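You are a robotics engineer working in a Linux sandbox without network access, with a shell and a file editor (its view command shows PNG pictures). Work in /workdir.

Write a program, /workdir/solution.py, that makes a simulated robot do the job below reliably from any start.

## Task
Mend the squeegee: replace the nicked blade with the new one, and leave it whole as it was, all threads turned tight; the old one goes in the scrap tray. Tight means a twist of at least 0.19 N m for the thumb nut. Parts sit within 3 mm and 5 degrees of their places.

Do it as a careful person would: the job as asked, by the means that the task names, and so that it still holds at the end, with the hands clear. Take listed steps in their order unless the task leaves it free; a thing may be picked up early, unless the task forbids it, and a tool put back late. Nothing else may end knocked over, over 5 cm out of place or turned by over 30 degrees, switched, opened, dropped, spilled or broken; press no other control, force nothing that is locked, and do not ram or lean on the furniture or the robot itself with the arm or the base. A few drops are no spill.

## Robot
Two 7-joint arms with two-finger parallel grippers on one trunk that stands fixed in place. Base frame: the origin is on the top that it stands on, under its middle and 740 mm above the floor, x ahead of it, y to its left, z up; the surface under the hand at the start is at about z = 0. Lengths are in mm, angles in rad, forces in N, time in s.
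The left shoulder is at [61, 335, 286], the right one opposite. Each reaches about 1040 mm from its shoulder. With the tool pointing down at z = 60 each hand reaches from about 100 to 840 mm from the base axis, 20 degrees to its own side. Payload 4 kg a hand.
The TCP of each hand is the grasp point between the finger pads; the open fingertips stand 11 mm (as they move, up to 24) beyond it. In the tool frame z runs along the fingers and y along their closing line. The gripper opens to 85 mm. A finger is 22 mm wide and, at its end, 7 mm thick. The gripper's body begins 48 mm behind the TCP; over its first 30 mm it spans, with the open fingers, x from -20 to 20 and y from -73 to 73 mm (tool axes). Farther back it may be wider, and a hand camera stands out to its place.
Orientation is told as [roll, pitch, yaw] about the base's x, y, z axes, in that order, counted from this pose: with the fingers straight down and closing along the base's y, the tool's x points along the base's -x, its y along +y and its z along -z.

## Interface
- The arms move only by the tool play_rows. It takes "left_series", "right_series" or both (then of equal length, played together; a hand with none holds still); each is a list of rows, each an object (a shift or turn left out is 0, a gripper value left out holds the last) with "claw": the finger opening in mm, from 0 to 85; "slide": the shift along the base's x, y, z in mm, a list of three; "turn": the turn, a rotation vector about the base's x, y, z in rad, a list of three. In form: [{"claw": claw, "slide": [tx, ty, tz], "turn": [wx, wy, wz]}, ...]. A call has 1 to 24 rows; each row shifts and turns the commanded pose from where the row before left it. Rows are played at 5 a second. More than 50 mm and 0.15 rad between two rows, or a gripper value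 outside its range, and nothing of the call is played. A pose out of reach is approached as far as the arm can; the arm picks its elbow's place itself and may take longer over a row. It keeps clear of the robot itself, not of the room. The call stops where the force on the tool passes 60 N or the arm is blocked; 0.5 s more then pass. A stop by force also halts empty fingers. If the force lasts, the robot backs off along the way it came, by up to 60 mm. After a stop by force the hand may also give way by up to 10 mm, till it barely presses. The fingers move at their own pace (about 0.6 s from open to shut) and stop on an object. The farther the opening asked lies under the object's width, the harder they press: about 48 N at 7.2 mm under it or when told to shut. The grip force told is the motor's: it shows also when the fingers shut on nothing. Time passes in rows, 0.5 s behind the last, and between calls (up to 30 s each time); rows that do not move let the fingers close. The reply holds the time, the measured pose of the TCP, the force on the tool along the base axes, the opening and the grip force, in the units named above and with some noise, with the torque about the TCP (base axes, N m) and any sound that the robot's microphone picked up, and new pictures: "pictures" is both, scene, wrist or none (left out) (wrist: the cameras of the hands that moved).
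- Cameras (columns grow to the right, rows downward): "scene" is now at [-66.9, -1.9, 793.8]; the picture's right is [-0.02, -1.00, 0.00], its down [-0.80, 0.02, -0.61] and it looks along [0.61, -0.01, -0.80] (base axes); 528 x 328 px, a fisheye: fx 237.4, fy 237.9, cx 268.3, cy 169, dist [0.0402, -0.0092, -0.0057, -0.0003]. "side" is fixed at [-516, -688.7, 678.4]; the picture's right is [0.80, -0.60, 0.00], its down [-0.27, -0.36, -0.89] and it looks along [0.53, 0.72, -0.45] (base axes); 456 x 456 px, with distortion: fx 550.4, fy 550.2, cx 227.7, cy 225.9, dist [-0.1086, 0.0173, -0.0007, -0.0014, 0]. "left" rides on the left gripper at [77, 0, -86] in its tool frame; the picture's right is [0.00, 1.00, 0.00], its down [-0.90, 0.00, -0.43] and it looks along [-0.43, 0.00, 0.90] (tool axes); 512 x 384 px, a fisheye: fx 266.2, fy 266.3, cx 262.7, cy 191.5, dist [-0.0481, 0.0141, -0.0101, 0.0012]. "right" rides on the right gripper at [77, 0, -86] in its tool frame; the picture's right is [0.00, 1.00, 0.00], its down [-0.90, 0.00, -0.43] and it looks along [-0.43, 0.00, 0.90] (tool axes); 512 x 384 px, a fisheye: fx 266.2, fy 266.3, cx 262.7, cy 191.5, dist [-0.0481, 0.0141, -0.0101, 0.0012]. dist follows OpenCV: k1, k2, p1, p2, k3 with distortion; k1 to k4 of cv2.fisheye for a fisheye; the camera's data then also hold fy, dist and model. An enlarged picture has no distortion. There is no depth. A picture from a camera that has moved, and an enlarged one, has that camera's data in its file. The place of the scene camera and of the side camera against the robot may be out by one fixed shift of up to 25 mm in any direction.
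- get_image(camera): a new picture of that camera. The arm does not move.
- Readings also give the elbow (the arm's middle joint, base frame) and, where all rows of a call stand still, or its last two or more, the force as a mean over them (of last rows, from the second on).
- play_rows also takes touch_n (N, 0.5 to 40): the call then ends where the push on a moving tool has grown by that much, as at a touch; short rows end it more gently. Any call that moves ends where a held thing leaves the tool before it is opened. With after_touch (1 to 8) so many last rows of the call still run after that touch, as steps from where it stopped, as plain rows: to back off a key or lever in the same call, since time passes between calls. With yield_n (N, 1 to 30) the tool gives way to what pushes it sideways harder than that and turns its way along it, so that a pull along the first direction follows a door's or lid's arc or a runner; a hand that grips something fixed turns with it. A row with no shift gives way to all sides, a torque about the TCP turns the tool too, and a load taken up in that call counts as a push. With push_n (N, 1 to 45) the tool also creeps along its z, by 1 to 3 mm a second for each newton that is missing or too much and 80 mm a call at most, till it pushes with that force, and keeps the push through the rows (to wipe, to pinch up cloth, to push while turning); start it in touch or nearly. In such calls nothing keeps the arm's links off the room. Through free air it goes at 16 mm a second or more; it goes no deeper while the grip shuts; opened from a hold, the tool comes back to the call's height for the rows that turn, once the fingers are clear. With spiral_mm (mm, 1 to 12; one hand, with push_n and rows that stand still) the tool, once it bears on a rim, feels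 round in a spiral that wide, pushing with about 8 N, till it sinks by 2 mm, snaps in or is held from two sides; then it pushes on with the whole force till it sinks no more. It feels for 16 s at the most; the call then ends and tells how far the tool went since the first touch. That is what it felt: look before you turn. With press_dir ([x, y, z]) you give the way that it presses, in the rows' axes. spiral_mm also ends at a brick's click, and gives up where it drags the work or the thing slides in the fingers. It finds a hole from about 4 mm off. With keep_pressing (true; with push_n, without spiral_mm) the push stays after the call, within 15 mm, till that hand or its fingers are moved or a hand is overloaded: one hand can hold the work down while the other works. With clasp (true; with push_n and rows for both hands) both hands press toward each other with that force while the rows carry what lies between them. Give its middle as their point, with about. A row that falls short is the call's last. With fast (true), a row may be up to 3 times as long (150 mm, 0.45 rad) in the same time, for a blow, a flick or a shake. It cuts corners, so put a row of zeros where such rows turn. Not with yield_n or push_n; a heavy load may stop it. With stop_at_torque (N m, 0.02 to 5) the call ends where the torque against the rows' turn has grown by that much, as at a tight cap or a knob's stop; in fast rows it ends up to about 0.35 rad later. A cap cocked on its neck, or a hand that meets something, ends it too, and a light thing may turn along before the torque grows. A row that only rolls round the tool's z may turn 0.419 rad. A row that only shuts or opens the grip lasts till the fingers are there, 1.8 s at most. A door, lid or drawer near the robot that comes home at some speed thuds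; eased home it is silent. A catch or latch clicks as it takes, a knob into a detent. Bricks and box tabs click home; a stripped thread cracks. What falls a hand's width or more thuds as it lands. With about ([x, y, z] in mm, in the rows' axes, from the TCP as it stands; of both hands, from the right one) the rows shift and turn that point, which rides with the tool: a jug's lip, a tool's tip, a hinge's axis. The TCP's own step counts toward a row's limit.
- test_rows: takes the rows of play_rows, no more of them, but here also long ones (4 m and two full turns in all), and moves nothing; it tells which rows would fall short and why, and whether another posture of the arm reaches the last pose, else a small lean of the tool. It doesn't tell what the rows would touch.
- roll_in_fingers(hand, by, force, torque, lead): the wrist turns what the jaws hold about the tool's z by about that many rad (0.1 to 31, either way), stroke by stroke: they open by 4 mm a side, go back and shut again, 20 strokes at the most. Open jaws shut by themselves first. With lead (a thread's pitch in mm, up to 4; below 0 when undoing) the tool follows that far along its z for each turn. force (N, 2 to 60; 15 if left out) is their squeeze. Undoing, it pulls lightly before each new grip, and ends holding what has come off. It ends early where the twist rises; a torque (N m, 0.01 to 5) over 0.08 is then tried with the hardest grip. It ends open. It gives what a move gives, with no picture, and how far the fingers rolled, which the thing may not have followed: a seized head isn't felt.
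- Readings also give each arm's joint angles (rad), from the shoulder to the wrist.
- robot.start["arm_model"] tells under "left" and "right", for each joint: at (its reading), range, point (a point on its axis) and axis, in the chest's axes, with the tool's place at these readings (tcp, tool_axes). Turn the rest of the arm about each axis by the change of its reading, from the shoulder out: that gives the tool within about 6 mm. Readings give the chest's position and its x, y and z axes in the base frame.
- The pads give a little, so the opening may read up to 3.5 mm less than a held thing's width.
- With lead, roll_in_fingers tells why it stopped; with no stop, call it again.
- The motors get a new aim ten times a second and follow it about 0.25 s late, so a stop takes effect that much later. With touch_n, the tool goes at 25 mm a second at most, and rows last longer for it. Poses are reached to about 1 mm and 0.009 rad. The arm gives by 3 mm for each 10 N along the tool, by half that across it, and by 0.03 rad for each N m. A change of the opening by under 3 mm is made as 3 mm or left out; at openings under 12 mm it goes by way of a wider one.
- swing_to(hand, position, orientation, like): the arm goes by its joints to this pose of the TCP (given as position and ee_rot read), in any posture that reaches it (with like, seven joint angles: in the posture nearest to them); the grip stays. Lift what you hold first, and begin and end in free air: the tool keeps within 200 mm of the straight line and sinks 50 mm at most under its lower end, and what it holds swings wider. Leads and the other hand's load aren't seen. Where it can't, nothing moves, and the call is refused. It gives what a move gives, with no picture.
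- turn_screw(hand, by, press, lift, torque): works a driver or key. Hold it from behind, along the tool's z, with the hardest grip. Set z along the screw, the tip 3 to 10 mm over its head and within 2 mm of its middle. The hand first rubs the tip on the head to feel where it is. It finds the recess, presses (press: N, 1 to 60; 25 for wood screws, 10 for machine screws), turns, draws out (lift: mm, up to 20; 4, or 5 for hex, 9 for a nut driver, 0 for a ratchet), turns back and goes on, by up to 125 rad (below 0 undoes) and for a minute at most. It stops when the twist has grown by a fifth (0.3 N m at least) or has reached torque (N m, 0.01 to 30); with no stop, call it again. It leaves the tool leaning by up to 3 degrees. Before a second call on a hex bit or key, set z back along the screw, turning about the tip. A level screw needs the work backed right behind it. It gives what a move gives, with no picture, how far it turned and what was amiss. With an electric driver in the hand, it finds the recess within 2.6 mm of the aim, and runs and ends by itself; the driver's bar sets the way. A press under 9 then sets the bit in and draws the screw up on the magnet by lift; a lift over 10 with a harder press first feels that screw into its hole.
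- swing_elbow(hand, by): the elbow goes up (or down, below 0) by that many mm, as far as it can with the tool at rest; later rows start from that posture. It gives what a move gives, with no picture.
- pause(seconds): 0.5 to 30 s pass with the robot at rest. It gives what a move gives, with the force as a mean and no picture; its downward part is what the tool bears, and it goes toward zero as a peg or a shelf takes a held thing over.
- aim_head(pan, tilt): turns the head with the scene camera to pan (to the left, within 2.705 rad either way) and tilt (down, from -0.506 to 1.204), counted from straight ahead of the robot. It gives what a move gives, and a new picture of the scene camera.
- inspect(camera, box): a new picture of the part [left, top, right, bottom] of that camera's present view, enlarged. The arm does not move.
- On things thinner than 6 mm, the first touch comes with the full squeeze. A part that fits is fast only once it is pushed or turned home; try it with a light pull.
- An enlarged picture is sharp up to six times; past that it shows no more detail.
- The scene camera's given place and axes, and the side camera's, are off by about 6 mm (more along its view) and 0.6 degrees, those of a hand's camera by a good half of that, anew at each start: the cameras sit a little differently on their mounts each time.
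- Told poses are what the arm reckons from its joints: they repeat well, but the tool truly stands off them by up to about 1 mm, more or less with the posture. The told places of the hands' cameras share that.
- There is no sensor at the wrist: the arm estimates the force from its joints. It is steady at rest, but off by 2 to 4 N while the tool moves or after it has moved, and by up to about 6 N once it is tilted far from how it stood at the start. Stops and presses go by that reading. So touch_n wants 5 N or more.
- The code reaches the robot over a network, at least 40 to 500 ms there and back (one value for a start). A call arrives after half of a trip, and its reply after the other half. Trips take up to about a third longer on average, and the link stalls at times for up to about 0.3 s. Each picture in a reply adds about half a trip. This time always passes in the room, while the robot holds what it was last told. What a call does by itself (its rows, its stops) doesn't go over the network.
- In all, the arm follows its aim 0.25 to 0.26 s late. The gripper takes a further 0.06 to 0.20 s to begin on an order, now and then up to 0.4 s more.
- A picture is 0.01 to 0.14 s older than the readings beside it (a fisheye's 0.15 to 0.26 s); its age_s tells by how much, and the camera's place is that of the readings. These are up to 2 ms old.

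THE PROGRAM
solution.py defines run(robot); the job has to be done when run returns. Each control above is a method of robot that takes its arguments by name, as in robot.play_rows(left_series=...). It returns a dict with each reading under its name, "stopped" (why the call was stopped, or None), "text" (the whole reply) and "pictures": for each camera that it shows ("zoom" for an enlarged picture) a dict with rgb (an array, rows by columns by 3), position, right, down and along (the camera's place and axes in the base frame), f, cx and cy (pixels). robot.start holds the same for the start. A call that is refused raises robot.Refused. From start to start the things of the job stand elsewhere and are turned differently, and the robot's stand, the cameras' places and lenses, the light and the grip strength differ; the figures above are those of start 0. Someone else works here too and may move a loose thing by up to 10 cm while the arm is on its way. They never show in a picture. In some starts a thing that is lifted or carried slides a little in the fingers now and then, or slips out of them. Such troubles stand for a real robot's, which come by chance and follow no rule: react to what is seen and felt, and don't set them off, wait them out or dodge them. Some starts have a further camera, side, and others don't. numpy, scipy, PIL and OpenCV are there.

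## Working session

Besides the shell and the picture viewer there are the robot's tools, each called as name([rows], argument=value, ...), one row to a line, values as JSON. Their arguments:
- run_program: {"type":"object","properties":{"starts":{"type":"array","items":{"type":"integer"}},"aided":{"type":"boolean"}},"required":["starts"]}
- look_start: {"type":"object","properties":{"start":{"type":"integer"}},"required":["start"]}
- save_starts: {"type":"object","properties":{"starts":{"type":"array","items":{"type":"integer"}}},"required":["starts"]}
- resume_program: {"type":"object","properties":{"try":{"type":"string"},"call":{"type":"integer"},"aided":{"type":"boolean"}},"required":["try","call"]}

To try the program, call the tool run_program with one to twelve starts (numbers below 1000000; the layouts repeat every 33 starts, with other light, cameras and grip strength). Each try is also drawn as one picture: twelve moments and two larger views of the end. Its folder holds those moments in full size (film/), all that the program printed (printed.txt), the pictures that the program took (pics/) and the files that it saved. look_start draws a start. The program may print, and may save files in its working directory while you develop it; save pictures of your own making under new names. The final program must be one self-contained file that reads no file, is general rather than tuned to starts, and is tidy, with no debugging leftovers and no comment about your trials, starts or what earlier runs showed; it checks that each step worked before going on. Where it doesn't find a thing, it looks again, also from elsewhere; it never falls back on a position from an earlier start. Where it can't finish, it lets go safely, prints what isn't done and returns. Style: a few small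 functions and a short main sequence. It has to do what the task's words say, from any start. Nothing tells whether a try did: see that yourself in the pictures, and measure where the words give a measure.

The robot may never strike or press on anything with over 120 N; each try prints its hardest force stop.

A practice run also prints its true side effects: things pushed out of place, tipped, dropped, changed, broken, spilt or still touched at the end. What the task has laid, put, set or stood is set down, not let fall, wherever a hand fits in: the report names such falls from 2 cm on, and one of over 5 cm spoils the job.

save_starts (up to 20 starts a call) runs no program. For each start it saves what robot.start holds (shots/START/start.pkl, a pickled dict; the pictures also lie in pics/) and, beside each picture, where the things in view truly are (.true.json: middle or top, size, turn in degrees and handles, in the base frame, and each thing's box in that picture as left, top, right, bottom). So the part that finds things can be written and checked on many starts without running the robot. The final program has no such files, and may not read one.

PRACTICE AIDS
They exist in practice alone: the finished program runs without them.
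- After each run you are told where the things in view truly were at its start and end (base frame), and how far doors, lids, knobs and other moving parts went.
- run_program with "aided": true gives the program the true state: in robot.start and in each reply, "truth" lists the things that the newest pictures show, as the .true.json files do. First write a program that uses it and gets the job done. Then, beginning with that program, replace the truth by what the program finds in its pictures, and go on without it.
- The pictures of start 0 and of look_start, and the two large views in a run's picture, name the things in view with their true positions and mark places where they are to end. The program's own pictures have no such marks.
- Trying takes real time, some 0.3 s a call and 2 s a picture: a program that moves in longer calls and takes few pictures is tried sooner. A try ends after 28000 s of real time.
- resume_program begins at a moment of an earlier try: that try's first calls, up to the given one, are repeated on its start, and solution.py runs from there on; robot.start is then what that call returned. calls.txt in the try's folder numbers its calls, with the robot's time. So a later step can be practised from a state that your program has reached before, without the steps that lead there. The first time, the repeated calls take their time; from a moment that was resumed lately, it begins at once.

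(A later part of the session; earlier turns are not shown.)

run_program(starts=[378,3,9,14,16,31], aided=true)

```text
start 378: the program ran to its end; ended at 1492 s after 689 calls; force stops 0; side effects: none; picture: runs/070_start378/film.png
truly, at the start (base frame, mm): squeegee handle middle [257.0, 28.0, 18.0], turned -132.0 degrees; new blade middle [254.0, 340.0, 17.0], turned -101.0 degrees; clamp bar middle [233.0, 50.0, 25.0], turned -132.0 degrees; thumb nut middle [274.0, 96.0, 36.0], turned -132.0 degrees; thumb nut middle [192.0, 3.0, 36.0], turned -132.0 degrees; nicked blade middle [223.0, 58.0, 16.0], turned -132.0 degrees; scrap top [235.0, -283.0, 4.0], turned -111.0 degrees; leaflet middle [573.0, 25.0, 133.0], turned -83.0 degrees; blade rest middle [254.0, 340.0, 6.0], turned -101.0 degrees; scrap tray middle [235.0, -283.0, 15.0], turned -111.0 degrees
truly, at the end (base frame, mm): squeegee handle middle [257.0, 30.0, 18.0], turned -132.0 degrees; new blade middle [222.0, 60.0, 16.0], turned -132.0 degrees; clamp bar middle [232.0, 51.0, 25.0], turned -132.0 degrees; thumb nut middle [196.0, 186.0, 8.0], turned 118.0 degrees; thumb nut middle [148.0, 139.0, 8.0], turned 115.0 degrees; nicked blade middle [237.0, -282.0, 9.0], turned -110.0 degrees; scrap top [235.0, -283.0, 4.0], turned -111.0 degrees; cloud piece middle [344.0, -883.0, 12.0], turned -78.0 degrees; headland piece middle [232.0, -875.0, 12.0], turned -73.0 degrees; relief ink tin middle [620.0, -712.0, 35.0], turned -84.0 degrees; sky piece middle [329.0, -1004.0, 12.0], turned -99.0 degrees; relief ink tin middle [640.0, -832.0, 28.0], turned -67.0 degrees; hull piece middle [219.0, -1012.0, 12.0], turned -104.0 degrees
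Setback: the clamp bar is not in the fingers.
Setback: the new blade is not in the fingers.
Setback: the new blade is not in the fingers.
Setback: the clamp bar is not in the fingers.
Not done: tighten first nut
Not done: tighten second nut

start 3: the program ran to its end; ended at 1636 s after 731 calls; force stops 0; side effects: none; picture: runs/070_start3/film.png
truly, at the start (base frame, mm): squeegee handle middle [232.0, 20.0, 18.0], turned -110.0 degrees; new blade middle [270.0, 279.0, 17.0], turned -123.0 degrees; clamp bar middle [201.0, 31.0, 25.0], turned -110.0 degrees; thumb nut middle [222.0, 89.0, 36.0], turned -110.0 degrees; thumb nut middle [180.0, -27.0, 36.0], turned -110.0 degrees; nicked blade middle [188.0, 36.0, 16.0], turned -110.0 degrees; scrap top [222.0, -299.0, 4.0], turned -102.0 degrees; leaflet middle [581.0, -22.0, 133.0], turned -96.0 degrees; blade rest middle [270.0, 279.0, 6.0], turned -123.0 degrees; scrap tray middle [222.0, -299.0, 15.0], turned -102.0 degrees
truly, at the end (base frame, mm): squeegee handle middle [232.0, 20.0, 18.0], turned -110.0 degrees; new blade middle [188.0, 36.0, 16.0], turned -111.0 degrees; clamp bar middle [200.0, 31.0, 25.0], turned -111.0 degrees; thumb nut middle [125.0, 155.0, 8.0], turned 143.0 degrees; thumb nut middle [365.0, -4.0, 8.0], turned 123.0 degrees; nicked blade middle [224.0, -301.0, 9.0], turned -102.0 degrees; scrap top [222.0, -299.0, 4.0], turned -102.0 degrees; cloud piece middle [344.0, -883.0, 12.0], turned -78.0 degrees; headland piece middle [232.0, -875.0, 12.0], turned -73.0 degrees; relief ink tin middle [620.0, -712.0, 35.0], turned -84.0 degrees; sky piece middle [329.0, -1004.0, 12.0], turned -99.0 degrees; relief ink tin middle [640.0, -832.0, 28.0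], turned -67.0 degrees; hull piece middle [219.0, -1012.0, 12.0], turned -104.0 degrees
Setback: the new blade is not in the fingers.
Setback: the new blade is not in the fingers.
Setback: something is in the fingers' way at the clamp bar.
Setback: the clamp bar is not in the fingers.
Not done: tighten first nut
Not done: tighten second nut

start 9: the program ran to its end; ended at 1341 s after 615 calls; force stops 0; side effects: none; picture: runs/070_start9/film.png
truly, at the start (base frame, mm): squeegee handle middle [412.0, 136.0, 18.0], turned -97.0 degrees; new blade middle [180.0, 217.0, 17.0], turned -79.0 degrees; clamp bar middle [379.0, 140.0, 25.0], turned -97.0 degrees; thumb nut middle [387.0, 202.0, 36.0], turned -97.0 degrees; thumb nut middle [372.0, 79.0, 36.0], turned -97.0 degrees; nicked blade middle [366.0, 142.0, 16.0], turned -97.0 degrees; scrap top [201.0, -131.0, 4.0], turned 156.0 degrees; leaflet middle [605.0, 43.0, 133.0], turned -89.0 degrees; scrap tray middle [201.0, -131.0, 15.0], turned 156.0 degrees; blade rest middle [180.0, 217.0, 6.0], turned -79.0 degrees
truly, at the end (base frame, mm): squeegee handle middle [413.0, 138.0, 18.0], turned -97.0 degrees; new blade middle [368.0, 144.0, 16.0], turned -97.0 degrees; clamp bar middle [381.0, 142.0, 25.0], turned -98.0 degrees; thumb nut middle [284.0, 247.0, 8.0], turned 135.0 degrees; thumb nut middle [226.0, 47.0, 8.0], turned 139.0 degrees; nicked blade middle [202.0, -131.0, 9.0], turned -24.0 degrees; scrap top [201.0, -131.0, 4.0], turned 156.0 degrees; cloud piece middle [344.0, -883.0, 12.0], turned -78.0 degrees; headland piece middle [232.0, -875.0, 12.0], turned -73.0 degrees; relief ink tin middle [620.0, -712.0, 35.0], turned -84.0 degrees; sky piece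 middle [330.0, -1004.0, 12.0], turned -99.0 degrees; hull piece middle [220.0, -1012.0, 12.0], turned -104.0 degrees; relief ink tin middle [640.0, -832.0, 28.0], turned -67.0 degrees
Setback: the clamp bar is not in the fingers.
Setback: the new blade is not in the fingers.
Setback: the new blade is not in the fingers.
Setback: the clamp bar is not in the fingers.
Not done: tighten first nut
Not done: tighten second nut

start 14: the program ran to its end; ended at 1196 s after 528 calls; force stops 0; side effects: none; picture: runs/070_start14/film.png
truly, at the start (base frame, mm): squeegee handle middle [239.0, 215.0, 18.0], turned -99.0 degrees; new blade middle [198.0, 501.0, 17.0], turned -117.0 degrees; clamp bar middle [206.0, 220.0, 25.0], turned -99.0 degrees; thumb nut middle [216.0, 281.0, 36.0], turned -99.0 degrees; thumb nut middle [197.0, 158.0, 36.0], turned -99.0 degrees; nicked blade middle [194.0, 222.0, 16.0], turned -99.0 degrees; scrap top [185.0, -90.0, 4.0], turned -81.0 degrees; leaflet middle [477.0, 146.0, 133.0], turned -76.0 degrees; scrap tray middle [185.0, -90.0, 15.0], turned -81.0 degrees; blade rest middle [198.0, 501.0, 6.0], turned -117.0 degrees; screen ink pot middle [620.0, -288.0, 65.0], turned -102.0 degrees
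truly, at the end (base frame, mm): squeegee handle middle [238.0, 218.0, 18.0], turned -99.0 degrees; new blade middle [172.0, 258.0, 11.0], turned -99.0 degrees; clamp bar middle [373.0, -207.0, 4.0], turned -100.0 degrees; thumb nut middle [308.0, -63.0, 8.0], turned 153.0 degrees; thumb nut middle [309.0, 18.0, 8.0], turned 154.0 degrees; nicked blade middle [185.0, -92.0, 9.0], turned -81.0 degrees; scrap top [185.0, -90.0, 4.0], turned -81.0 degrees; sky piece middle [329.0, -804.0, 12.0], turned -99.0 degrees; cloud piece middle [344.0, -683.0, 12.0], turned -78.0 degrees; headland piece middle [232.0, -675.0, 12.0], turned -73.0 degrees; hull piece middle [219.0, -812.0, 12.0], turned -104.0 degrees; blade rest middle [198.0, 501.0, 6.0], turned -117.0 degrees; relief ink tin middle [640.0, -632.0, 28.0], turned -67.0 degrees
Setback: the new blade is not in the fingers.
Setback: the right hand did not get there: out of reach.
Setback: the right hand did not get there: out of reach.
Setback: the right hand did not get there: stopped in row 1 (right hand): the arm was blocked (arm near the robot's body); the commanded pose is now the measured one.
Setback: the right hand did not get there: out of reach.
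Setback: the right hand did not get there: stopped in row 9 (right hand): the arm was blocked (arm near the robot's body); the commanded pose is now the measured one.
Setback: the right hand did not get there: out of reach.
Setback: the right hand did not get there: stopped in row 10 (right hand): the arm was blocked (arm near the robot's body); the commanded pose is now the measured one.
Setback: the right hand did not get there: out of reach.
Setback: the right hand did not get there: stopped in row 9 (left hand): the arm was blocked (arm near the other arm); the commanded pose is now the measured one.
Not done: mount new blade
Not done: mount clamp bar
Not done: tighten first nut
Not done: tighten second nut

start 16: the program ran to its end; ended at 1329 s after 581 calls; force stops 0; side effects: none; picture: runs/070_start16/film.png
truly, at the start (base frame, mm): squeegee handle middle [301.0, 48.0, 18.0], turned -17.0 degrees; new blade middle [307.0, 305.0, 17.0], turned -100.0 degrees; clamp bar middle [291.0, 16.0, 25.0], turned -17.0 degrees; thumb nut middle [232.0, 35.0, 36.0], turned -17.0 degrees; thumb nut middle [351.0, -2.0, 36.0], turned -17.0 degrees; nicked blade middle [288.0, 4.0, 16.0], turned -17.0 degrees; scrap top [301.0, -349.0, 4.0], turned -112.0 degrees; leaflet middle [544.0, -46.0, 133.0], turned -93.0 degrees; scrap tray middle [301.0, -349.0, 15.0], turned -112.0 degrees; screen ink pot middle [620.0, -488.0, 65.0], turned -102.0 degrees; blade rest middle [307.0, 305.0, 6.0], turned -100.0 degrees
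truly, at the end (base frame, mm): squeegee handle middle [301.0, 50.0, 18.0], turned -17.0 degrees; new blade middle [288.0, 6.0, 16.0], turned -18.0 degrees; clamp bar middle [292.0, 19.0, 25.0], turned -17.0 degrees; thumb nut middle [177.0, -64.0, 8.0], turned -131.0 degrees; thumb nut middle [304.0, -97.0, 8.0], turned -146.0 degrees; nicked blade middle [301.0, -349.0, 9.0], turned 67.0 degrees; scrap top [301.0, -349.0, 4.0], turned -112.0 degrees; cloud piece middle [344.0, -883.0, 12.0], turned -78.0 degrees; headland piece middle [232.0, -875.0, 12.0], turned -73.0 degrees; relief ink tin middle [620.0, -712.0, 35.0], turned -84.0 degrees; sky piece middle [330.0, -1004.0, 12.0], turned -99.0 degrees; relief ink tin middle [640.0, -832.0, 28.0], turned -67.0 degrees; hull piece middle [220.0, -1012.0, 12.0], turned -104.0 degrees
Setback: the new blade is not in the fingers.
Setback: the new blade is not in the fingers.
Setback: the clamp bar is not in the fingers.
Not done: tighten first nut
Not done: tighten second nut

start 31: the program ran to its end; ended at 2571 s after 1720 calls; force stops 0; side effects: none; picture: runs/070_start31/film.png
truly, at the start (base frame, mm): squeegee handle middle [156.0, 56.0, 18.0], turned -103.0 degrees; new blade middle [281.0, 394.0, 17.0], turned -66.0 degrees; clamp bar middle [124.0, 64.0, 25.0], turned -103.0 degrees; thumb nut middle [138.0, 124.0, 36.0], turned -103.0 degrees; thumb nut middle [110.0, 3.0, 36.0], turned -103.0 degrees; nicked blade middle [111.0, 67.0, 16.0], turned -103.0 degrees; scrap top [273.0, -231.0, 4.0], turned -102.0 degrees; leaflet middle [521.0, -16.0, 133.0], turned -93.0 degrees; blade rest middle [281.0, 394.0, 6.0], turned -66.0 degrees; scrap tray middle [273.0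, -231.0, 15.0], turned -102.0 degrees
truly, at the end (base frame, mm): squeegee handle middle [156.0, 56.0, 18.0], turned -103.0 degrees; new blade middle [281.0, 394.0, 17.0], turned -66.0 degrees; clamp bar middle [124.0, 64.0, 25.0], turned -103.0 degrees; thumb nut middle [138.0, 124.0, 36.0], turned -103.0 degrees; thumb nut middle [110.0, 3.0, 36.0], turned -103.0 degrees; nicked blade middle [111.0, 67.0, 16.0], turned -103.0 degrees; scrap top [273.0, -231.0, 4.0], turned -102.0 degrees; cloud piece middle [294.0, -833.0, 12.0], turned -78.0 degrees; headland piece middle [182.0, -825.0, 12.0], turned -73.0 degrees; relief ink tin middle [570.0, -662.0, 35.0], turned -84.0 degrees; sky piece middle [280.0, -954.0, 12.0], turned -99.0 degrees; relief ink tin middle [590.0, -782.0, 28.0], turned -67.0 degrees; hull piece middle [170.0, -962.0, 12.0], turned -104.0 degrees
Setback: the new blade is nowhere to be seen.
Setback: the handle is nowhere to be seen.
Setback: the handle is nowhere to be seen.
Setback: the handle is nowhere to be seen.
Setback: the handle is nowhere to be seen.
Setback: the handle is nowhere to be seen.
Setback: the handle is nowhere to be seen.
Setback: the handle is nowhere to be seen.
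Setback: the handle is nowhere to be seen.
Setback: the handle is nowhere to be seen.
Not done: survey
Not done: take off first nut
Not done: take off second nut
Not done: take off clamp bar
Not done: scrap nicked blade
Not done: mount new blade
Not done: mount clamp bar
Not done: tighten first nut
Not done: tighten second nut
```

```bash
cd /workdir; ls dev; wc -l dev/p*.py solution.py; cd runs; ../dev/lg 070_start31 0 200 "spot|measure|TROUBLE" 230 | head -60
```

```text
bak
barlog.py
base.py
cm.png
cm.py
drift.py
e1.py
e10.py
e11.py
e12.py
e13.py
e14.py
e15.py
e16.py
e17.py
e18.py
e19.py
e2.py
e3.py
e4.py
e5.py
e6.py
e7.py
e8.py
e9.py
ed.py
flip.py
gaps.py
last.py
lg
mk.sh
mont.py
moved.py
mv
n1.py
n2.py
n3.py
n4.py
n5.py
n6.py
n7.py
odd.py
off.py
p1_vision.py
p2_hand.py
p3_job.py
p3_old.py
p9_debug.py
pr.py
rel.py
s1.py
s2.py
s3.py
s4.py
s5.py
s6.py
s7.py
seat
sheet.py
sumry.py
t.png
t1.py
t2.png
tip.py
tq.py
tw.py
vt.py
x1.py
x2.py
x3.py
x4.py
x5.py
x6.py
x7.py
x8.py
   477 dev/p1_vision.py
   196 dev/p2_hand.py
   438 dev/p3_job.py
   286 dev/p3_old.py
    96 dev/p9_debug.py
    31 dev/pr.py
  1224 solution.py
  2748 total
9 spot (v001) handle (280.00,0.00) 720 4.00 -> ((1.16,[127.9 73.2 0 0 0 -12])) 
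9 spot (v001) scrap tray (280.00,0.00) 720 4.00 -> ((0.68,[277.3 -224.3 0 0 0 -12])) 
9 spot (v001) new blade (280.00,0.00) 720 4.00 -> ((0.76,[303.4 422 0 0 0 24]),(0.76,[297.7 415.1 13 0 0 24]),(0.75,[290 402.9 28 0 0 24])) (4.5s)
18 spot (v002,v003) handle (127.90,73.22) 250.00 -> ((0.98,[137.8 62.6 0 0 0 -16])) 
30 measure handle [137.8 62.6 0 0 0 -16] left -> (0.39,[128.2 63.7 0 0 0 -24.5])
36 spot (v008) handle (280.00,0.00) 720 4.00 -> ((1.19,[127.9 73.2 0 0 0 -12])) 
45 spot (v009,v010) handle (127.90,73.22) 250.00 -> ((1.14,[135.6 61.4 0 0 0 -12])) 
57 measure handle [135.6 61.4 0 0 0 -12] left -> (0.62,[125 68 0 0 0 -34.5])
63 spot (v015,v016) handle (180.00,0.00) 250.00 -> ((1.21,[135.7 60 0 0 0 -14])) 
75 measure handle [135.7 60 0 0 0 -14] left -> (0.57,[126.8 60 0 0 0 -26.6])
85 spot (v021,v022) handle (180.00,240.00) 250.00 -> ((0.63,[125.6 32 0 0 0 -14])) 
97 measure handle [125.6 32 0 0 0 -14] left -> (0.45,[116.6 35 0 0 0 -13.7])
112 spot (v027,v028) handle (124.96,68.00) 250.00 -> ((0.97,[120.1 58.9 0 0 0 -14])) 
124 measure handle [120.1 58.9 0 0 0 -14] right -> (0.98,[123.5 63.7 0 0 0 -13.2])
138 spot (v033,v034) scrap tray (277.30,-224.34) 272.00 -> ((0.38,[266.2 -231.9 0 0 0 -34])) 
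144 measure scrap tray [266.2 -231.9 0 0 0 -34] None -> (0.85,[272.9 -232.9 0 0 0 -33.1])
154 spot (v037,v038) new blade (303.38,421.99) 250.00 -> ((0.18,[294.7 453.4 28 0 0 12]),(0.16,[289.1 462.6 13 0 0 10]),(0.15,[288.1 464.6 0 0 0 14])) (2.5s)
159 spot (v039) new blade (280.00,0.00) 720 4.00 -> ((0.77,[303.4 422 0 0 0 24]),(0.76,[295.7 409.8 13 0 0 24]),(0.76,[290 402.9 28 0 0 24])) (4.0s)
165 spot (v040,v041) new blade (303.38,421.99) 250.00 -> ((0.18,[294.7 453.4 28 0 0 12]),(0.17,[288.7 457.2 13 0 0 12]),(0.16,[282.8 461.1 0 0 0 12])) (2.5s)
171 spot (v042,v043) new blade (360.00,480.00) 250.00 -> ((0.20,[279.1 481 28 0 0 10]),(0.19,[261.4 441.2 13 0 0 12]),(0.18,[263 485.7 0 0 0 10])) (2.5s)
177 spot (v044,v045) new blade (180.00,480.00) 250.00 -> ((0.22,[243.7 425.8 28 0 0 8]),(0.19,[241 424.8 13 0 0 10]),(0.18,[238 425.9 0 0 0 12])) (2.4s)
186 spot (v046,v047) new blade (360.00,240.00) 250.00 -> ((0.14,[370.9 395.7 28 0 0 12]),(0.13,[365.4 406.3 13 0 0 14]),(0.12,[361.7 398.3 0 0 0 18])) (2.5s)
199 spot (v048,v049) new blade (180.00,240.00) 250.00 -> ((0.43,[292.8 399.7 0 0 0 24]),(0.41,[292.8 399.7 13 0 0 24]),(0.39,[292.8 399.7 28 0 0 24])) (2.4s)
```

```bash
cd /workdir; cat dev/mk.sh; cat dev/p0*.py dev/p1*.py
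```

```text
#!/bin/sh
cd /workdir; cat dev/p1_vision.py dev/p2_hand.py dev/p3_job.py "$@" > solution.py; python3 -m py_compile solution.py
"""Mend a screen-printing squeegee: swap its nicked blade for the new one.

Lengths are in mm and angles in rad; a pose is a 4 x 4 matrix in the base frame.
A part's frame lies in its underside, midway between its two holes, with y along
its length and x toward the back of the handle. A hand's frame lies at the TCP,
with z up toward the wrist, y along the closing line and x toward its camera.
"""
from contextlib import suppress
from dataclasses import dataclass, field, replace
from itertools import product

import cv2
import numpy as np
from scipy.interpolate import interp1d
from scipy.optimize import least_squares
from scipy.spatial.transform import Rotation

STUDS = (-62.0, 62.0)       # where the studs stand along the handle
HANDLE_BODY = 39.0          # where the thick part of the handle begins, behind the studs
GROOVE = 20.0               # where a bar lies that has fallen between that part and the blade
LEDGE, BAR_SEAT, NUT_SEAT = 12.0, 21.0, 29.0    # undersides of the mounted parts
THREAD = 6.0                # engaged length; the pitch is 1 mm
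NUT_HEAD = 10.5             # from the end of a nut's collar to the middle of its knurled head
TRAY_FLOOR = 4.0
SHOULDER = (61.0, 335.0, 286.0)     # the left one
PLAIN_POSTURE = [-1.0, 0.4, 0.0, 1.2, 0.0, 1.5, 0.0]    # the joints of either arm at rest
CARRY = 46.0                # the height of a carried part's underside
TURNING = 57.0              # the height of the TCP while it turns a nut
HIGH = 340.0                # a height of the TCP that clears everything on the table
TIGHT = 0.24                # N m, as the mean of three noisy readings; the job asks for 0.19
LEANS = (0, -0.15, 0.15, -0.3, 0.3, -0.45, 0.42, -0.6)     # of a hand about its closing line
COARSE = (12, 8, 5, 3, 1.5)                                 # how far edges are sought in the rounds of a fit
MIDDLE, CELL = (280.0, 0.0), 4.0                            # of the map of the table
# Colours, as ranges of log(red / green).
GREEN, GREY, BLACK, WOOD, ORANGE = (-3, -0.2), (-0.15, 0.17), (-0.2, 0.2), (0.17, 3), (0.3, 3)
# The freedoms of a fitted pose: x, y, z, roll, pitch, yaw.
FLAT, UPRIGHT, GRIPPED, LOOSE = (1, 1, 0, 0, 0, 1), (1, 1, 1, 0, 0, 0), (1, 1, 1, 1, 0, 1), (1, 1, 1, 1, 1, 1)


class Trouble(Exception):
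    """A step did not work out."""


# ---------------------------------------------------------------- geometry

def frame(x=0.0, y=0.0, z=0.0, roll=0.0, pitch=0.0, yaw=0.0):
    pose = np.eye(4)
    pose[:3, :3] = Rotation.from_euler("xyz", [roll, pitch, yaw]).as_matrix()
    pose[:3, 3] = x, y, z
    return pose


def wrap(angle):
    return (angle + np.pi) % (2 * np.pi) - np.pi


def numbers(pose, near_yaw=0.0):
    """x, y, z, roll, pitch and yaw of a pose, with the yaw unwound toward near_yaw."""
    roll, pitch, yaw = Rotation.from_matrix(pose[:3, :3]).as_euler("xyz")
    return np.array([*pose[:3, 3], roll, pitch, near_yaw + wrap(yaw - near_yaw)])


def apply(pose, points):
    return np.asarray(points, float) @ pose[:3, :3].T + pose[:3, 3]


def relative(origin, pose):
    return np.linalg.inv(origin) @ pose


def level(pose, z):
    """The pose laid flat at height z."""
    return frame(*pose[:2, 3], z, yaw=numbers(pose)[5])


def raised(pose, by):
    return frame(z=by) @ pose


def distance(pose, other):
    return np.linalg.norm(pose[:3, 3] - other[:3, 3])


def first(items):
    return items[0]


def unit(vectors):
    return vectors / (np.linalg.norm(vectors, axis=-1, keepdims=True) + 1e-12)


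# ---------------------------------------------------------------- the parts
# An outline samples upright walls: x, y, outward normal, foot z, top z, edge radius.

def wall(start, end, foot, top, radius=0.0):
    along = np.subtract(end, start)
    points = np.linspace(start, end, int(np.hypot(*along) / 6) + 12)[1:-1]
    return np.array([[*p, *unit(along[::-1] * [1, -1]), foot, top, radius] for p in points])


def box(front, back, half, foot, top):
    corners = [(front, -half), (back, -half), (back, half), (front, half)]
    return np.vstack([wall(corners[i - 1], corners[i], foot, top) for i in range(4)])


def ring(y, radius, foot, top, count=24):
    angles = np.linspace(0, 2 * np.pi, count, endpoint=False)
    return np.array([[radius * c, y + radius * s, c, s, foot, top, 0]
                     for c, s in zip(np.cos(angles), np.sin(angles))])


@dataclass(eq=False)
class Part:
    name: str
    front: float
    back: float
    length: float
    height: float
    colour: tuple
    walls: np.ndarray
    free: tuple
    seat: np.ndarray = None     # its place on the handle
    pose: np.ndarray = None     # where it was last seen or put
    load: list = field(default_factory=list)    # what is mounted on it, from the bottom up

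    @property
    def width(self):
        return self.back - self.front

    @property
    def round(self):
        return self.width == self.length

    @property
    def narrow(self):
        """Whether it is a plate that may lean steeply on something."""
        return self.free == LOOSE and self.width < 40

    @property
    def middle(self):
        return frame((self.front + self.back) / 2)

    @property
    def half_turn(self):
        return frame(self.front + self.back, yaw=np.pi)

    @property
    def steep(self):
        """By how much it leans more steeply than a hand will set right in one go."""
        pitch = np.arctan2(-self.pose[2, 0], self.pose[2, 2])
        return pitch - np.clip(pitch, -0.45, 0.45 if pitch < 2 else 1.27)

    @property
    def righted(self):
        """The pose of a box round it which leans that much less; this box is what a hand carries."""
        depth = self.width * abs(np.sin(self.steep)) + self.height * abs(np.cos(self.steep))
        tilt = frame(z=self.height / 2, pitch=-self.steep) @ frame(z=-depth / 2)
        return self.pose @ self.middle @ tilt @ np.linalg.inv(self.middle)

    @property
    def face(self):
        """The uppermost plate of its load, or the part itself."""
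        return [self, *(part for part in self.load if not part.round)][-1]

    @property
    def outline(self):
        outline = self.walls
        for part in self.load:
            x, y, z = part.seat[:3, 3]
            uncovered = ~part.covers(outline[:, :2] - (x, y), 1)
            outline = np.vstack([outline[uncovered], part.walls + (x, y, 0, 0, z, z, 0)])
        return outline

    def corners(self, pose):
        """The corners of its underside at a pose."""
        return apply(pose, [*product((self.front, self.back), (-self.length / 2, self.length / 2), [0])])

    def aloft(self, pose):
        """The pose raised to the carrying height, or a little if it is there already."""
        return raised(pose, max(CARRY - self.corners(pose)[:, 2].min(), 3))

    def covers(self, points, margin):
        """Which points, given in the part's frame, lie over or under it."""
        x, y = points[..., 0], points[..., 1]
        return (x > self.front - margin) & (x < self.back + margin) & (abs(y) < self.length / 2 + margin)

    def holds(self, points):
        """Which such points lie in it or under it."""
        return self.covers(points, 0) & (points[..., 2] < self.height - 4)


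def plate(name, front, height, colour, seat):
    foot = height if colour == GREY else 0     # bright metal mirrors its ground: only its top edges show
    walls = [box(front, 15, 110, foot, height), *(ring(y, 3.7, height, height) for y in STUDS)]
    return Part(name, front, 15, 220, height, colour, np.vstack(walls), LOOSE, frame(z=seat))


def thumb_nut(name, stud):
    return Part(name, -13, 13, 26, 15, BLACK, ring(0, 12.7, 5.9, 15.1, 97), UPRIGHT, frame(0, stud, NUT_SEAT))


def wooden_handle():
    walls = [wall((70.5, -104), (70.5, 104), 16.8, 16.8, 15.5), wall((-19.2, 110), (-19.2, -110), 1, 11),
             wall((42, -110.4), (72, -110.4), 2, 29), wall((72, 110.4), (42, 110.4), 2, 29),
             wall((-19, -110.4), (15, -110.4), 1, 11), wall((15, 110.4), (-19, 110.4), 1, 11),
             *(ring(y, 2.6, LEDGE, 36.5) for y in STUDS)]
    return Part("handle", -19, 85, 220, 15, WOOD, np.vstack(walls), FLAT)


def scrap_tray():
    return Part("scrap tray", -55, 55, 264, 30, GREY, box(-54.5, 54.5, 132, 30, 30), FLAT)


# ---------------------------------------------------------------- seeing

class View:
    """A picture with its camera, and with the hand that carries the camera, if any."""

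    def __init__(self, picture, mount=np.eye(4), hand=None, gap=0.0):
        self.picture, self.mount, self.hand, self.gap = picture, mount, hand, gap
        self.screens = []       # parts that hide what is under them
        self.fisheye = picture.get("model") == "fisheye"
        self.blur = 0.7 if self.fisheye else 1.5
        self.image = np.log(cv2.GaussianBlur(np.float32(picture["rgb"]), (0, 0), self.blur) + 20)

    @property
    def eye(self):
        told = np.column_stack([self.picture[name] for name in ("right", "down", "along", "position")])
        return np.vstack([told, (0, 0, 0, 1)]) @ self.mount

    def project(self, points, remount=np.eye(4)):
        camera = self.picture
        x, y, z = np.moveaxis(apply(np.linalg.inv(self.eye @ remount), points), -1, 0)
        scale = 1 / np.maximum(z, 1)
        if self.fisheye:
            off_axis = np.hypot(x, y) + 1e-9
            angle = np.arctan2(off_axis, z).clip(max=1.5)
            scale = angle * np.polyval([*camera["dist"][::-1], 1], angle ** 2) / off_axis
        return np.stack([camera["cx"] + camera["f"] * x * scale,
                         camera["cy"] + camera.get("fy", camera["f"]) * y * scale], -1)

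    def shows(self, points):
        """Which points lie in the picture and are not hidden by the gripper."""
        pixels = self.project(points)
        shown = ((pixels > 2) & (pixels < np.array(self.image.shape[1::-1]) - 3)).all(-1)
        shown &= unit(points - self.eye[:3, 3]) @ self.eye[:3, 2] > 0.5
        for screen in self.screens:
            eye, spots = (apply(np.linalg.inv(screen.pose), each) for each in (self.eye[:3, 3], points))
            for z in (0, screen.height):
                crossings = eye + (spots - eye) * (z - eye[2]) / (spots - eye)[..., 2:]
                shown &= ~screen.covers(crossings, 1.5) | (spots[..., 2] > z + 2)
        if self.hand is None:
            return shown
        eye = relative(self.hand, self.eye)[:3, 3]
        rays = apply(np.linalg.inv(self.hand), points) - eye
        for face in (12, -12):
            share = (face - eye[0]) / np.minimum(rays[..., 0], -1e-6)
            y, z = abs(eye[1] + share * rays[..., 1]), eye[2] + share * rays[..., 2]
            finger = (y > self.gap / 2 - 1) & (z > -25) & ((y < self.gap / 2 + 14) | (z > 5))
            shown &= ~((share < 1) & (finger | (z > 44)))
        return shown

    def sample(self, pixels):
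        return cv2.remap(self.image, np.float32(pixels), None, cv2.INTER_LINEAR,
                         borderMode=cv2.BORDER_REPLICATE)

    def from_above(self, centre, half, z, cell):
        """The plane at height z as a map (axis 0 is x): its points, colours and what of it is shown."""
        steps = np.arange(-(half // cell), half // cell + 1) * cell
        points = np.stack(np.meshgrid(centre[0] + steps, centre[1] + steps, z, indexing="ij"), -1)[:, :, 0]
        in_reach = (points[..., 0] > 50) & (points[..., 0] < 620)
        return points, self.sample(self.project(points)), self.shows(points) & in_reach


def silhouette(outline, eye):
    """Where the walls end as seen from eye: the points, and the ways along and outward at each."""
    facing = ((eye[:2] - outline[:, :2]) * outline[:, 2:4]).sum(1) > outline[:, 6]
    points = np.c_[outline[:, :2], np.where(facing == (eye[2] > outline[:, 4]), outline[:, 4], outline[:, 5])]
    along = outline[:, [3, 2, 2]] * (-1, 1, 0)
    outward = unit(np.cross(along, eye - points))
    return points + outward * outline[:, 6:], along, outward


def find_edges(view, outline, pose, reach):
    """Seek a clear edge within reach of each point of the outline that the view shows.

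    Gives the points that have one, the normals of the planes through those edges and the eye
    (in the camera's frame), and how many points are shown.
    """
    points, along, outward = silhouette(outline, relative(pose, view.eye)[:3, 3])
    shown = view.shows(apply(pose, points))
    offsets = np.arange(-reach, reach + 0.01, 0.05)
    pixels = view.project(apply(pose, points[:, None] + outward[:, None] * offsets[:, None]))
    profiles = cv2.GaussianBlur(np.exp(view.sample(pixels)), (9, 1), 2)
    slopes = np.gradient(profiles, axis=1) / profiles.mean((1, 2), keepdims=True)
    contrast = np.linalg.norm(slopes - 0.5 * slopes.mean(-1, keepdims=True), axis=-1)
    contrast *= view.blur / (np.linalg.norm(np.gradient(pixels, axis=1), axis=-1) + 1e-6)
    peaks = (contrast >= cv2.dilate(contrast, np.ones((1, 3)))) & (contrast > 0.012)
    best = (contrast * peaks * np.exp(-(offsets / reach) ** 2)).argmax(1)
    to_camera = relative(view.eye, pose)
    rays = apply(to_camera, points + outward * offsets[best, None])
    normals = unit(np.cross(along @ to_camera[:3, :3].T, rays))
    found = shown & peaks.any(1)
    return points[found], normals[found], shown.sum()


def misfits(view, edges, pose, remount=np.eye(4)):
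    points, normals, _ = edges
    return (apply(relative(view.eye @ remount, pose), points) * normals).sum(1)


def agreement(view, outline, pose):
    """The share of the outline that lies on edges of the picture."""
    edges = find_edges(view, outline, pose, 2)
    tolerance = max(0.5, 0.7 * distance(view.eye, pose) / view.picture["f"])
    return (abs(misfits(view, edges, pose)) < tolerance).sum() / max(edges[2], len(outline) / 4)


def fit(views, outline, pose, free=FLAT, reaches=(6, 3, 1.5), calibrate=False):
    """Fit an outline to the views: its pose and its agreement. With calibrate, correct their mounts too."""
    scale = np.tile([1, 1, 1, 0.01, 0.01, 0.01], 2) * np.r_[free, [calibrate] * 6]

    def residuals(change, soft):
        shift, remount = (frame(*half) for half in (change * scale).reshape(2, 6))
        gaps = np.concatenate([misfits(*pair, pose @ shift, remount) for pair in pairs])
        return np.r_[change / 20, soft * np.sign(gaps) * np.sqrt(np.log1p((gaps / soft) ** 2))]

    for reach in reaches:
        pairs = [(view, find_edges(view, outline, pose, reach)) for view in views]
        change = least_squares(residuals, np.zeros(12), args=(reach / 5,), xtol=1e-3).x * scale
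        pose = pose @ frame(*change[:6])
        for view in views:
            view.mount = view.mount @ frame(*change[6:])
    return pose, np.mean([agreement(view, outline, pose) for view in views])


def shows_hole(view, pose):
    """Whether the view shows the dark spot of a hole at this pose."""
    circles = apply(pose, [ring(0, radius, 0, 0)[:, [0, 1, 4]] for radius in (2, 7)])
    inside, outside = view.sample(view.project(circles)).mean(-1)
    return view.shows(circles).all() and inside.mean() < np.percentile(outside, 20) - 0.15


def fit_oblong(views, part, guess, calibrate):
    """Fit a part that may lie either way round: its agreement, its pose and the mount of the camera.

    Any pair of long edges looks like a narrow plate, so that has to show one of its holes as well.
    """
    fits = []
    for free in {tuple(np.minimum(part.free, GRIPPED)), part.free}:
        lean = frame(z=part.height, pitch=0.55 * (free == LOOSE and part.narrow)) @ frame(z=-part.height)
        for way in (guess, guess @ part.face.half_turn):
            pose, agreed = fit(views, part.outline, way @ lean, free, COARSE, calibrate)
            plain = 0.02 * pose[:3, 0] @ part.pose[:3, 0] * (not calibrate) - 0.12 * (free == LOOSE)
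            pierced = any(shows_hole(view, pose @ frame(0, y, part.height)) for view, y in product(views, STUDS))
            possible = pose[2, 2] > 0.55 and part.corners(pose)[:, 2].min() > -9 and (pierced or not part.narrow)
            fits.append(((agreed + plain) * possible, pose, views[0].mount))
    return max(fits, key=first)


def lying(pose, pitch, yaw):
    """A nut's pose, given this pitch and yaw about the middle of its head."""
    return frame(*apply(pose, (0, 0, NUT_HEAD)), pitch=pitch, yaw=yaw) @ frame(z=-NUT_HEAD)


def collar_score(view, pose):
    """How much of a black collar the view shows where a nut at this pose has it; middling if it is hidden."""
    if unit(relative(pose, view.eye)[:3, 3])[2] > 0.4:
        return 0.37
    circles = [ring(0, 5.5, z, z)[:, [0, 1, 4]] for z in (1, NUT_HEAD)]
    collar, head = view.sample(view.project(apply(pose, circles))).mean((1, 2))
    return agreement(view, ring(0, 7, 0, 0, 48), pose) - max(0, collar - head - 0.4)


def fit_nut(views, nut, guess):
    """The same for a nut. It may have fallen over, but it takes more than two views to tell a tilt."""
    def fit_from(start, reaches, pitch=0.0, yaw=numbers(guess)[5]):
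        pose, agreed = fit(views, nut.outline, lying(start, pitch, yaw), LOOSE if pitch else UPRIGHT, reaches)
        return agreed - 0.12 * (pitch > 0), pose, views[0].mount

    best, tilts = fit_from(guess, COARSE), [(), *product((0.8, 1.5), np.arange(7) * 0.9)]
    for reaches in (COARSE, COARSE[2:], (3, 3, 1.5)):
        if best[0] < 0.89 and len(views) > 2:
            best = max(best, *(fit_from(best[1], reaches, *tilt) for tilt in tilts), key=first)
    return best


def way_up(views, pose, heading):
    """A nut's pose with its collar where the views show it, tilted about its y; upside down it gets the heading."""
    flipped = pose @ frame(z=2 * NUT_HEAD, pitch=np.pi)
    on_stud = pose[2, 2] > 0.98 and pose[2, 3] > NUT_SEAT - 2
    if not on_stud and sum(collar_score(view, flipped) - collar_score(view, pose) for view in views) > 0:
        pose = flipped
    x, y, z = pose[:3, 2]
    if abs(z) < 0.98:
        return lying(pose, np.arccos(z), np.arctan2(y, x))
    return lying(pose, 0, numbers(pose)[5]) if z > 0 else lying(pose, 3.14, heading)


def confirm(view, part, free=FLAT):
    """Refine the pose of a part that should be about where it is thought to be."""
    pose, agreed = fit([view], part.outline, part.pose, np.minimum(part.free, free))
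    if agreed < (0.35 if part.round else 0.5):      # a black nut may merge with its shadow
        raise Trouble(f"the {part.name} is not where it should be")
    part.pose = pose


def tint(image, colour):
    redness = image[..., 0] - image[..., 1]
    return (redness > colour[0]) & (redness < colour[1])


def around(light, radius):
    """The light on a circle round each cell of a map, the darkest first."""
    steps = np.round(ring(0, radius, 0, 0, 12)[:, :2]).astype(int)
    return np.sort([np.roll(light, step, (0, 1)) for step in steps], axis=0)


def oblong_scores(view, part, centre, half, z, cell):
    """For each yaw, a map turned by it of how well an oblong part fits there, by edges, colour and holes."""
    _, image, shown = view.from_above(centre, half, z + part.height, cell)
    shown = cv2.erode(np.uint8(shown), np.ones((3, 3)))
    slopes = np.stack(np.gradient(image, axis=(0, 1)), -1) * shown[..., None, None]
    tinted, light = np.float32(tint(image, part.colour) * shown), image.mean(-1)
    dots = cv2.dilate(8 * (around(light, 8 / cell)[0] - light) * shown, np.ones((3, 3))).clip(0, 1)
    wide, long, mid = round(part.width / 2 / cell), round(part.length / 2 / cell), len(image) // 2
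    for yaw in np.radians(np.arange(-90, 90, 2.0)):
        axes = frame(yaw=yaw)[:2, :2]
        across, along = np.moveaxis(np.linalg.norm(slopes @ np.float32(axes), axis=2), -1, 0)
        turn = cv2.getRotationMatrix2D((mid, mid), -np.degrees(yaw), 1)
        layers = cv2.warpAffine(cv2.merge([across - along, along - across, tinted, dots]), turn, tinted.shape)
        edges = layers[..., :2].clip(0)
        edges = cv2.dilate(edges / (edges + 0.06), np.ones((2, 2)))
        sides, ends = cv2.blur(edges[..., 0], (2 * long, 1)), cv2.blur(edges[..., 1], (1, 2 * wide))
        score = np.roll(sides, wide, 0) * np.roll(sides, -wide, 0)
        score *= (np.roll(ends, long, 1) + np.roll(ends, -long, 1)) / 2
        holes = np.minimum(*(np.roll(layers[..., 3], round(y / cell), 1) for y in STUDS)) * part.narrow
        yield yaw, np.cbrt(score) * cv2.blur(layers[..., 2], (2 * long - 1, 2 * wide - 1)) * (1 + 0.7 * holes)


def disc_scores(view, part, centre, half, z, cell):
    """The same for a black round part, for which one yaw is enough."""
    points, image, shown = view.from_above(centre, half, z + 0.7 * part.height, cell)
    light = cv2.GaussianBlur(image.max(-1), (0, 0), 0.8) * shown
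    darker = around(light, (part.width / 2 + 7) / cell)[2] - around(light, (part.width / 2 - 4) / cell)[-2]
    score = np.tanh(2 * darker) * cv2.erode(np.uint8(shown & tint(image, part.colour)), np.ones((5, 5)))
    yield 0.0, score * (1 - np.linalg.norm(points[..., :2] - centre, axis=-1) / 700)


def spot(views, part, centre, half, cell=2.5):
    """The likeliest places of a part around centre, the best first: scores and poses, either way round.

    All views have to agree, which rules out what is well above the table, such as a printed picture.
    """
    face, scores, found = part.face, disc_scores if part.round else oblong_scores, []
    rise = face.seat[2, 3] if part.load else 0
    lies = [(z, face) for z in ((0,) if part.free == FLAT else (0, 13, 28))]
    if part.narrow:
        lies.append((13, replace(part, back=part.back - part.width / 3)))
    for z, shape in lies:
        peaks = []
        for (yaw, score), *others in zip(*(scores(view, shape, centre, half, z + rise, cell) for view in views)):
            score = np.min([score, *(cv2.dilate(other, np.ones((5, 5))) for _, other in others)], axis=0)
            offset = (np.array(np.unravel_index(score.argmax(), score.shape)) - len(score) // 2) * cell
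            peaks.append((score.max(), frame(*centre, z, yaw=yaw) @ frame(*offset) @ np.linalg.inv(face.middle)))
        found.append(max(peaks, key=first))
    return sorted(found, key=first, reverse=True)


def clutter(image):
    """Where a map of the table shows anything but its bare top."""
    slope = np.linalg.norm(np.gradient(image.mean(-1), axis=(0, 1)), axis=0)
    quarter = len(image) * 3 // 8
    unlike = image - np.median(image[quarter:-quarter, quarter:-quarter], axis=(0, 1))
    marked = (slope > 0.035) | (np.ptp(unlike, axis=-1) > 0.15)
    patches = cv2.connectedComponents(np.uint8(marked))[1]
    return marked & (np.bincount(patches.ravel())[patches] > 8)cat: 'dev/p0*.py': No such file or directory
```

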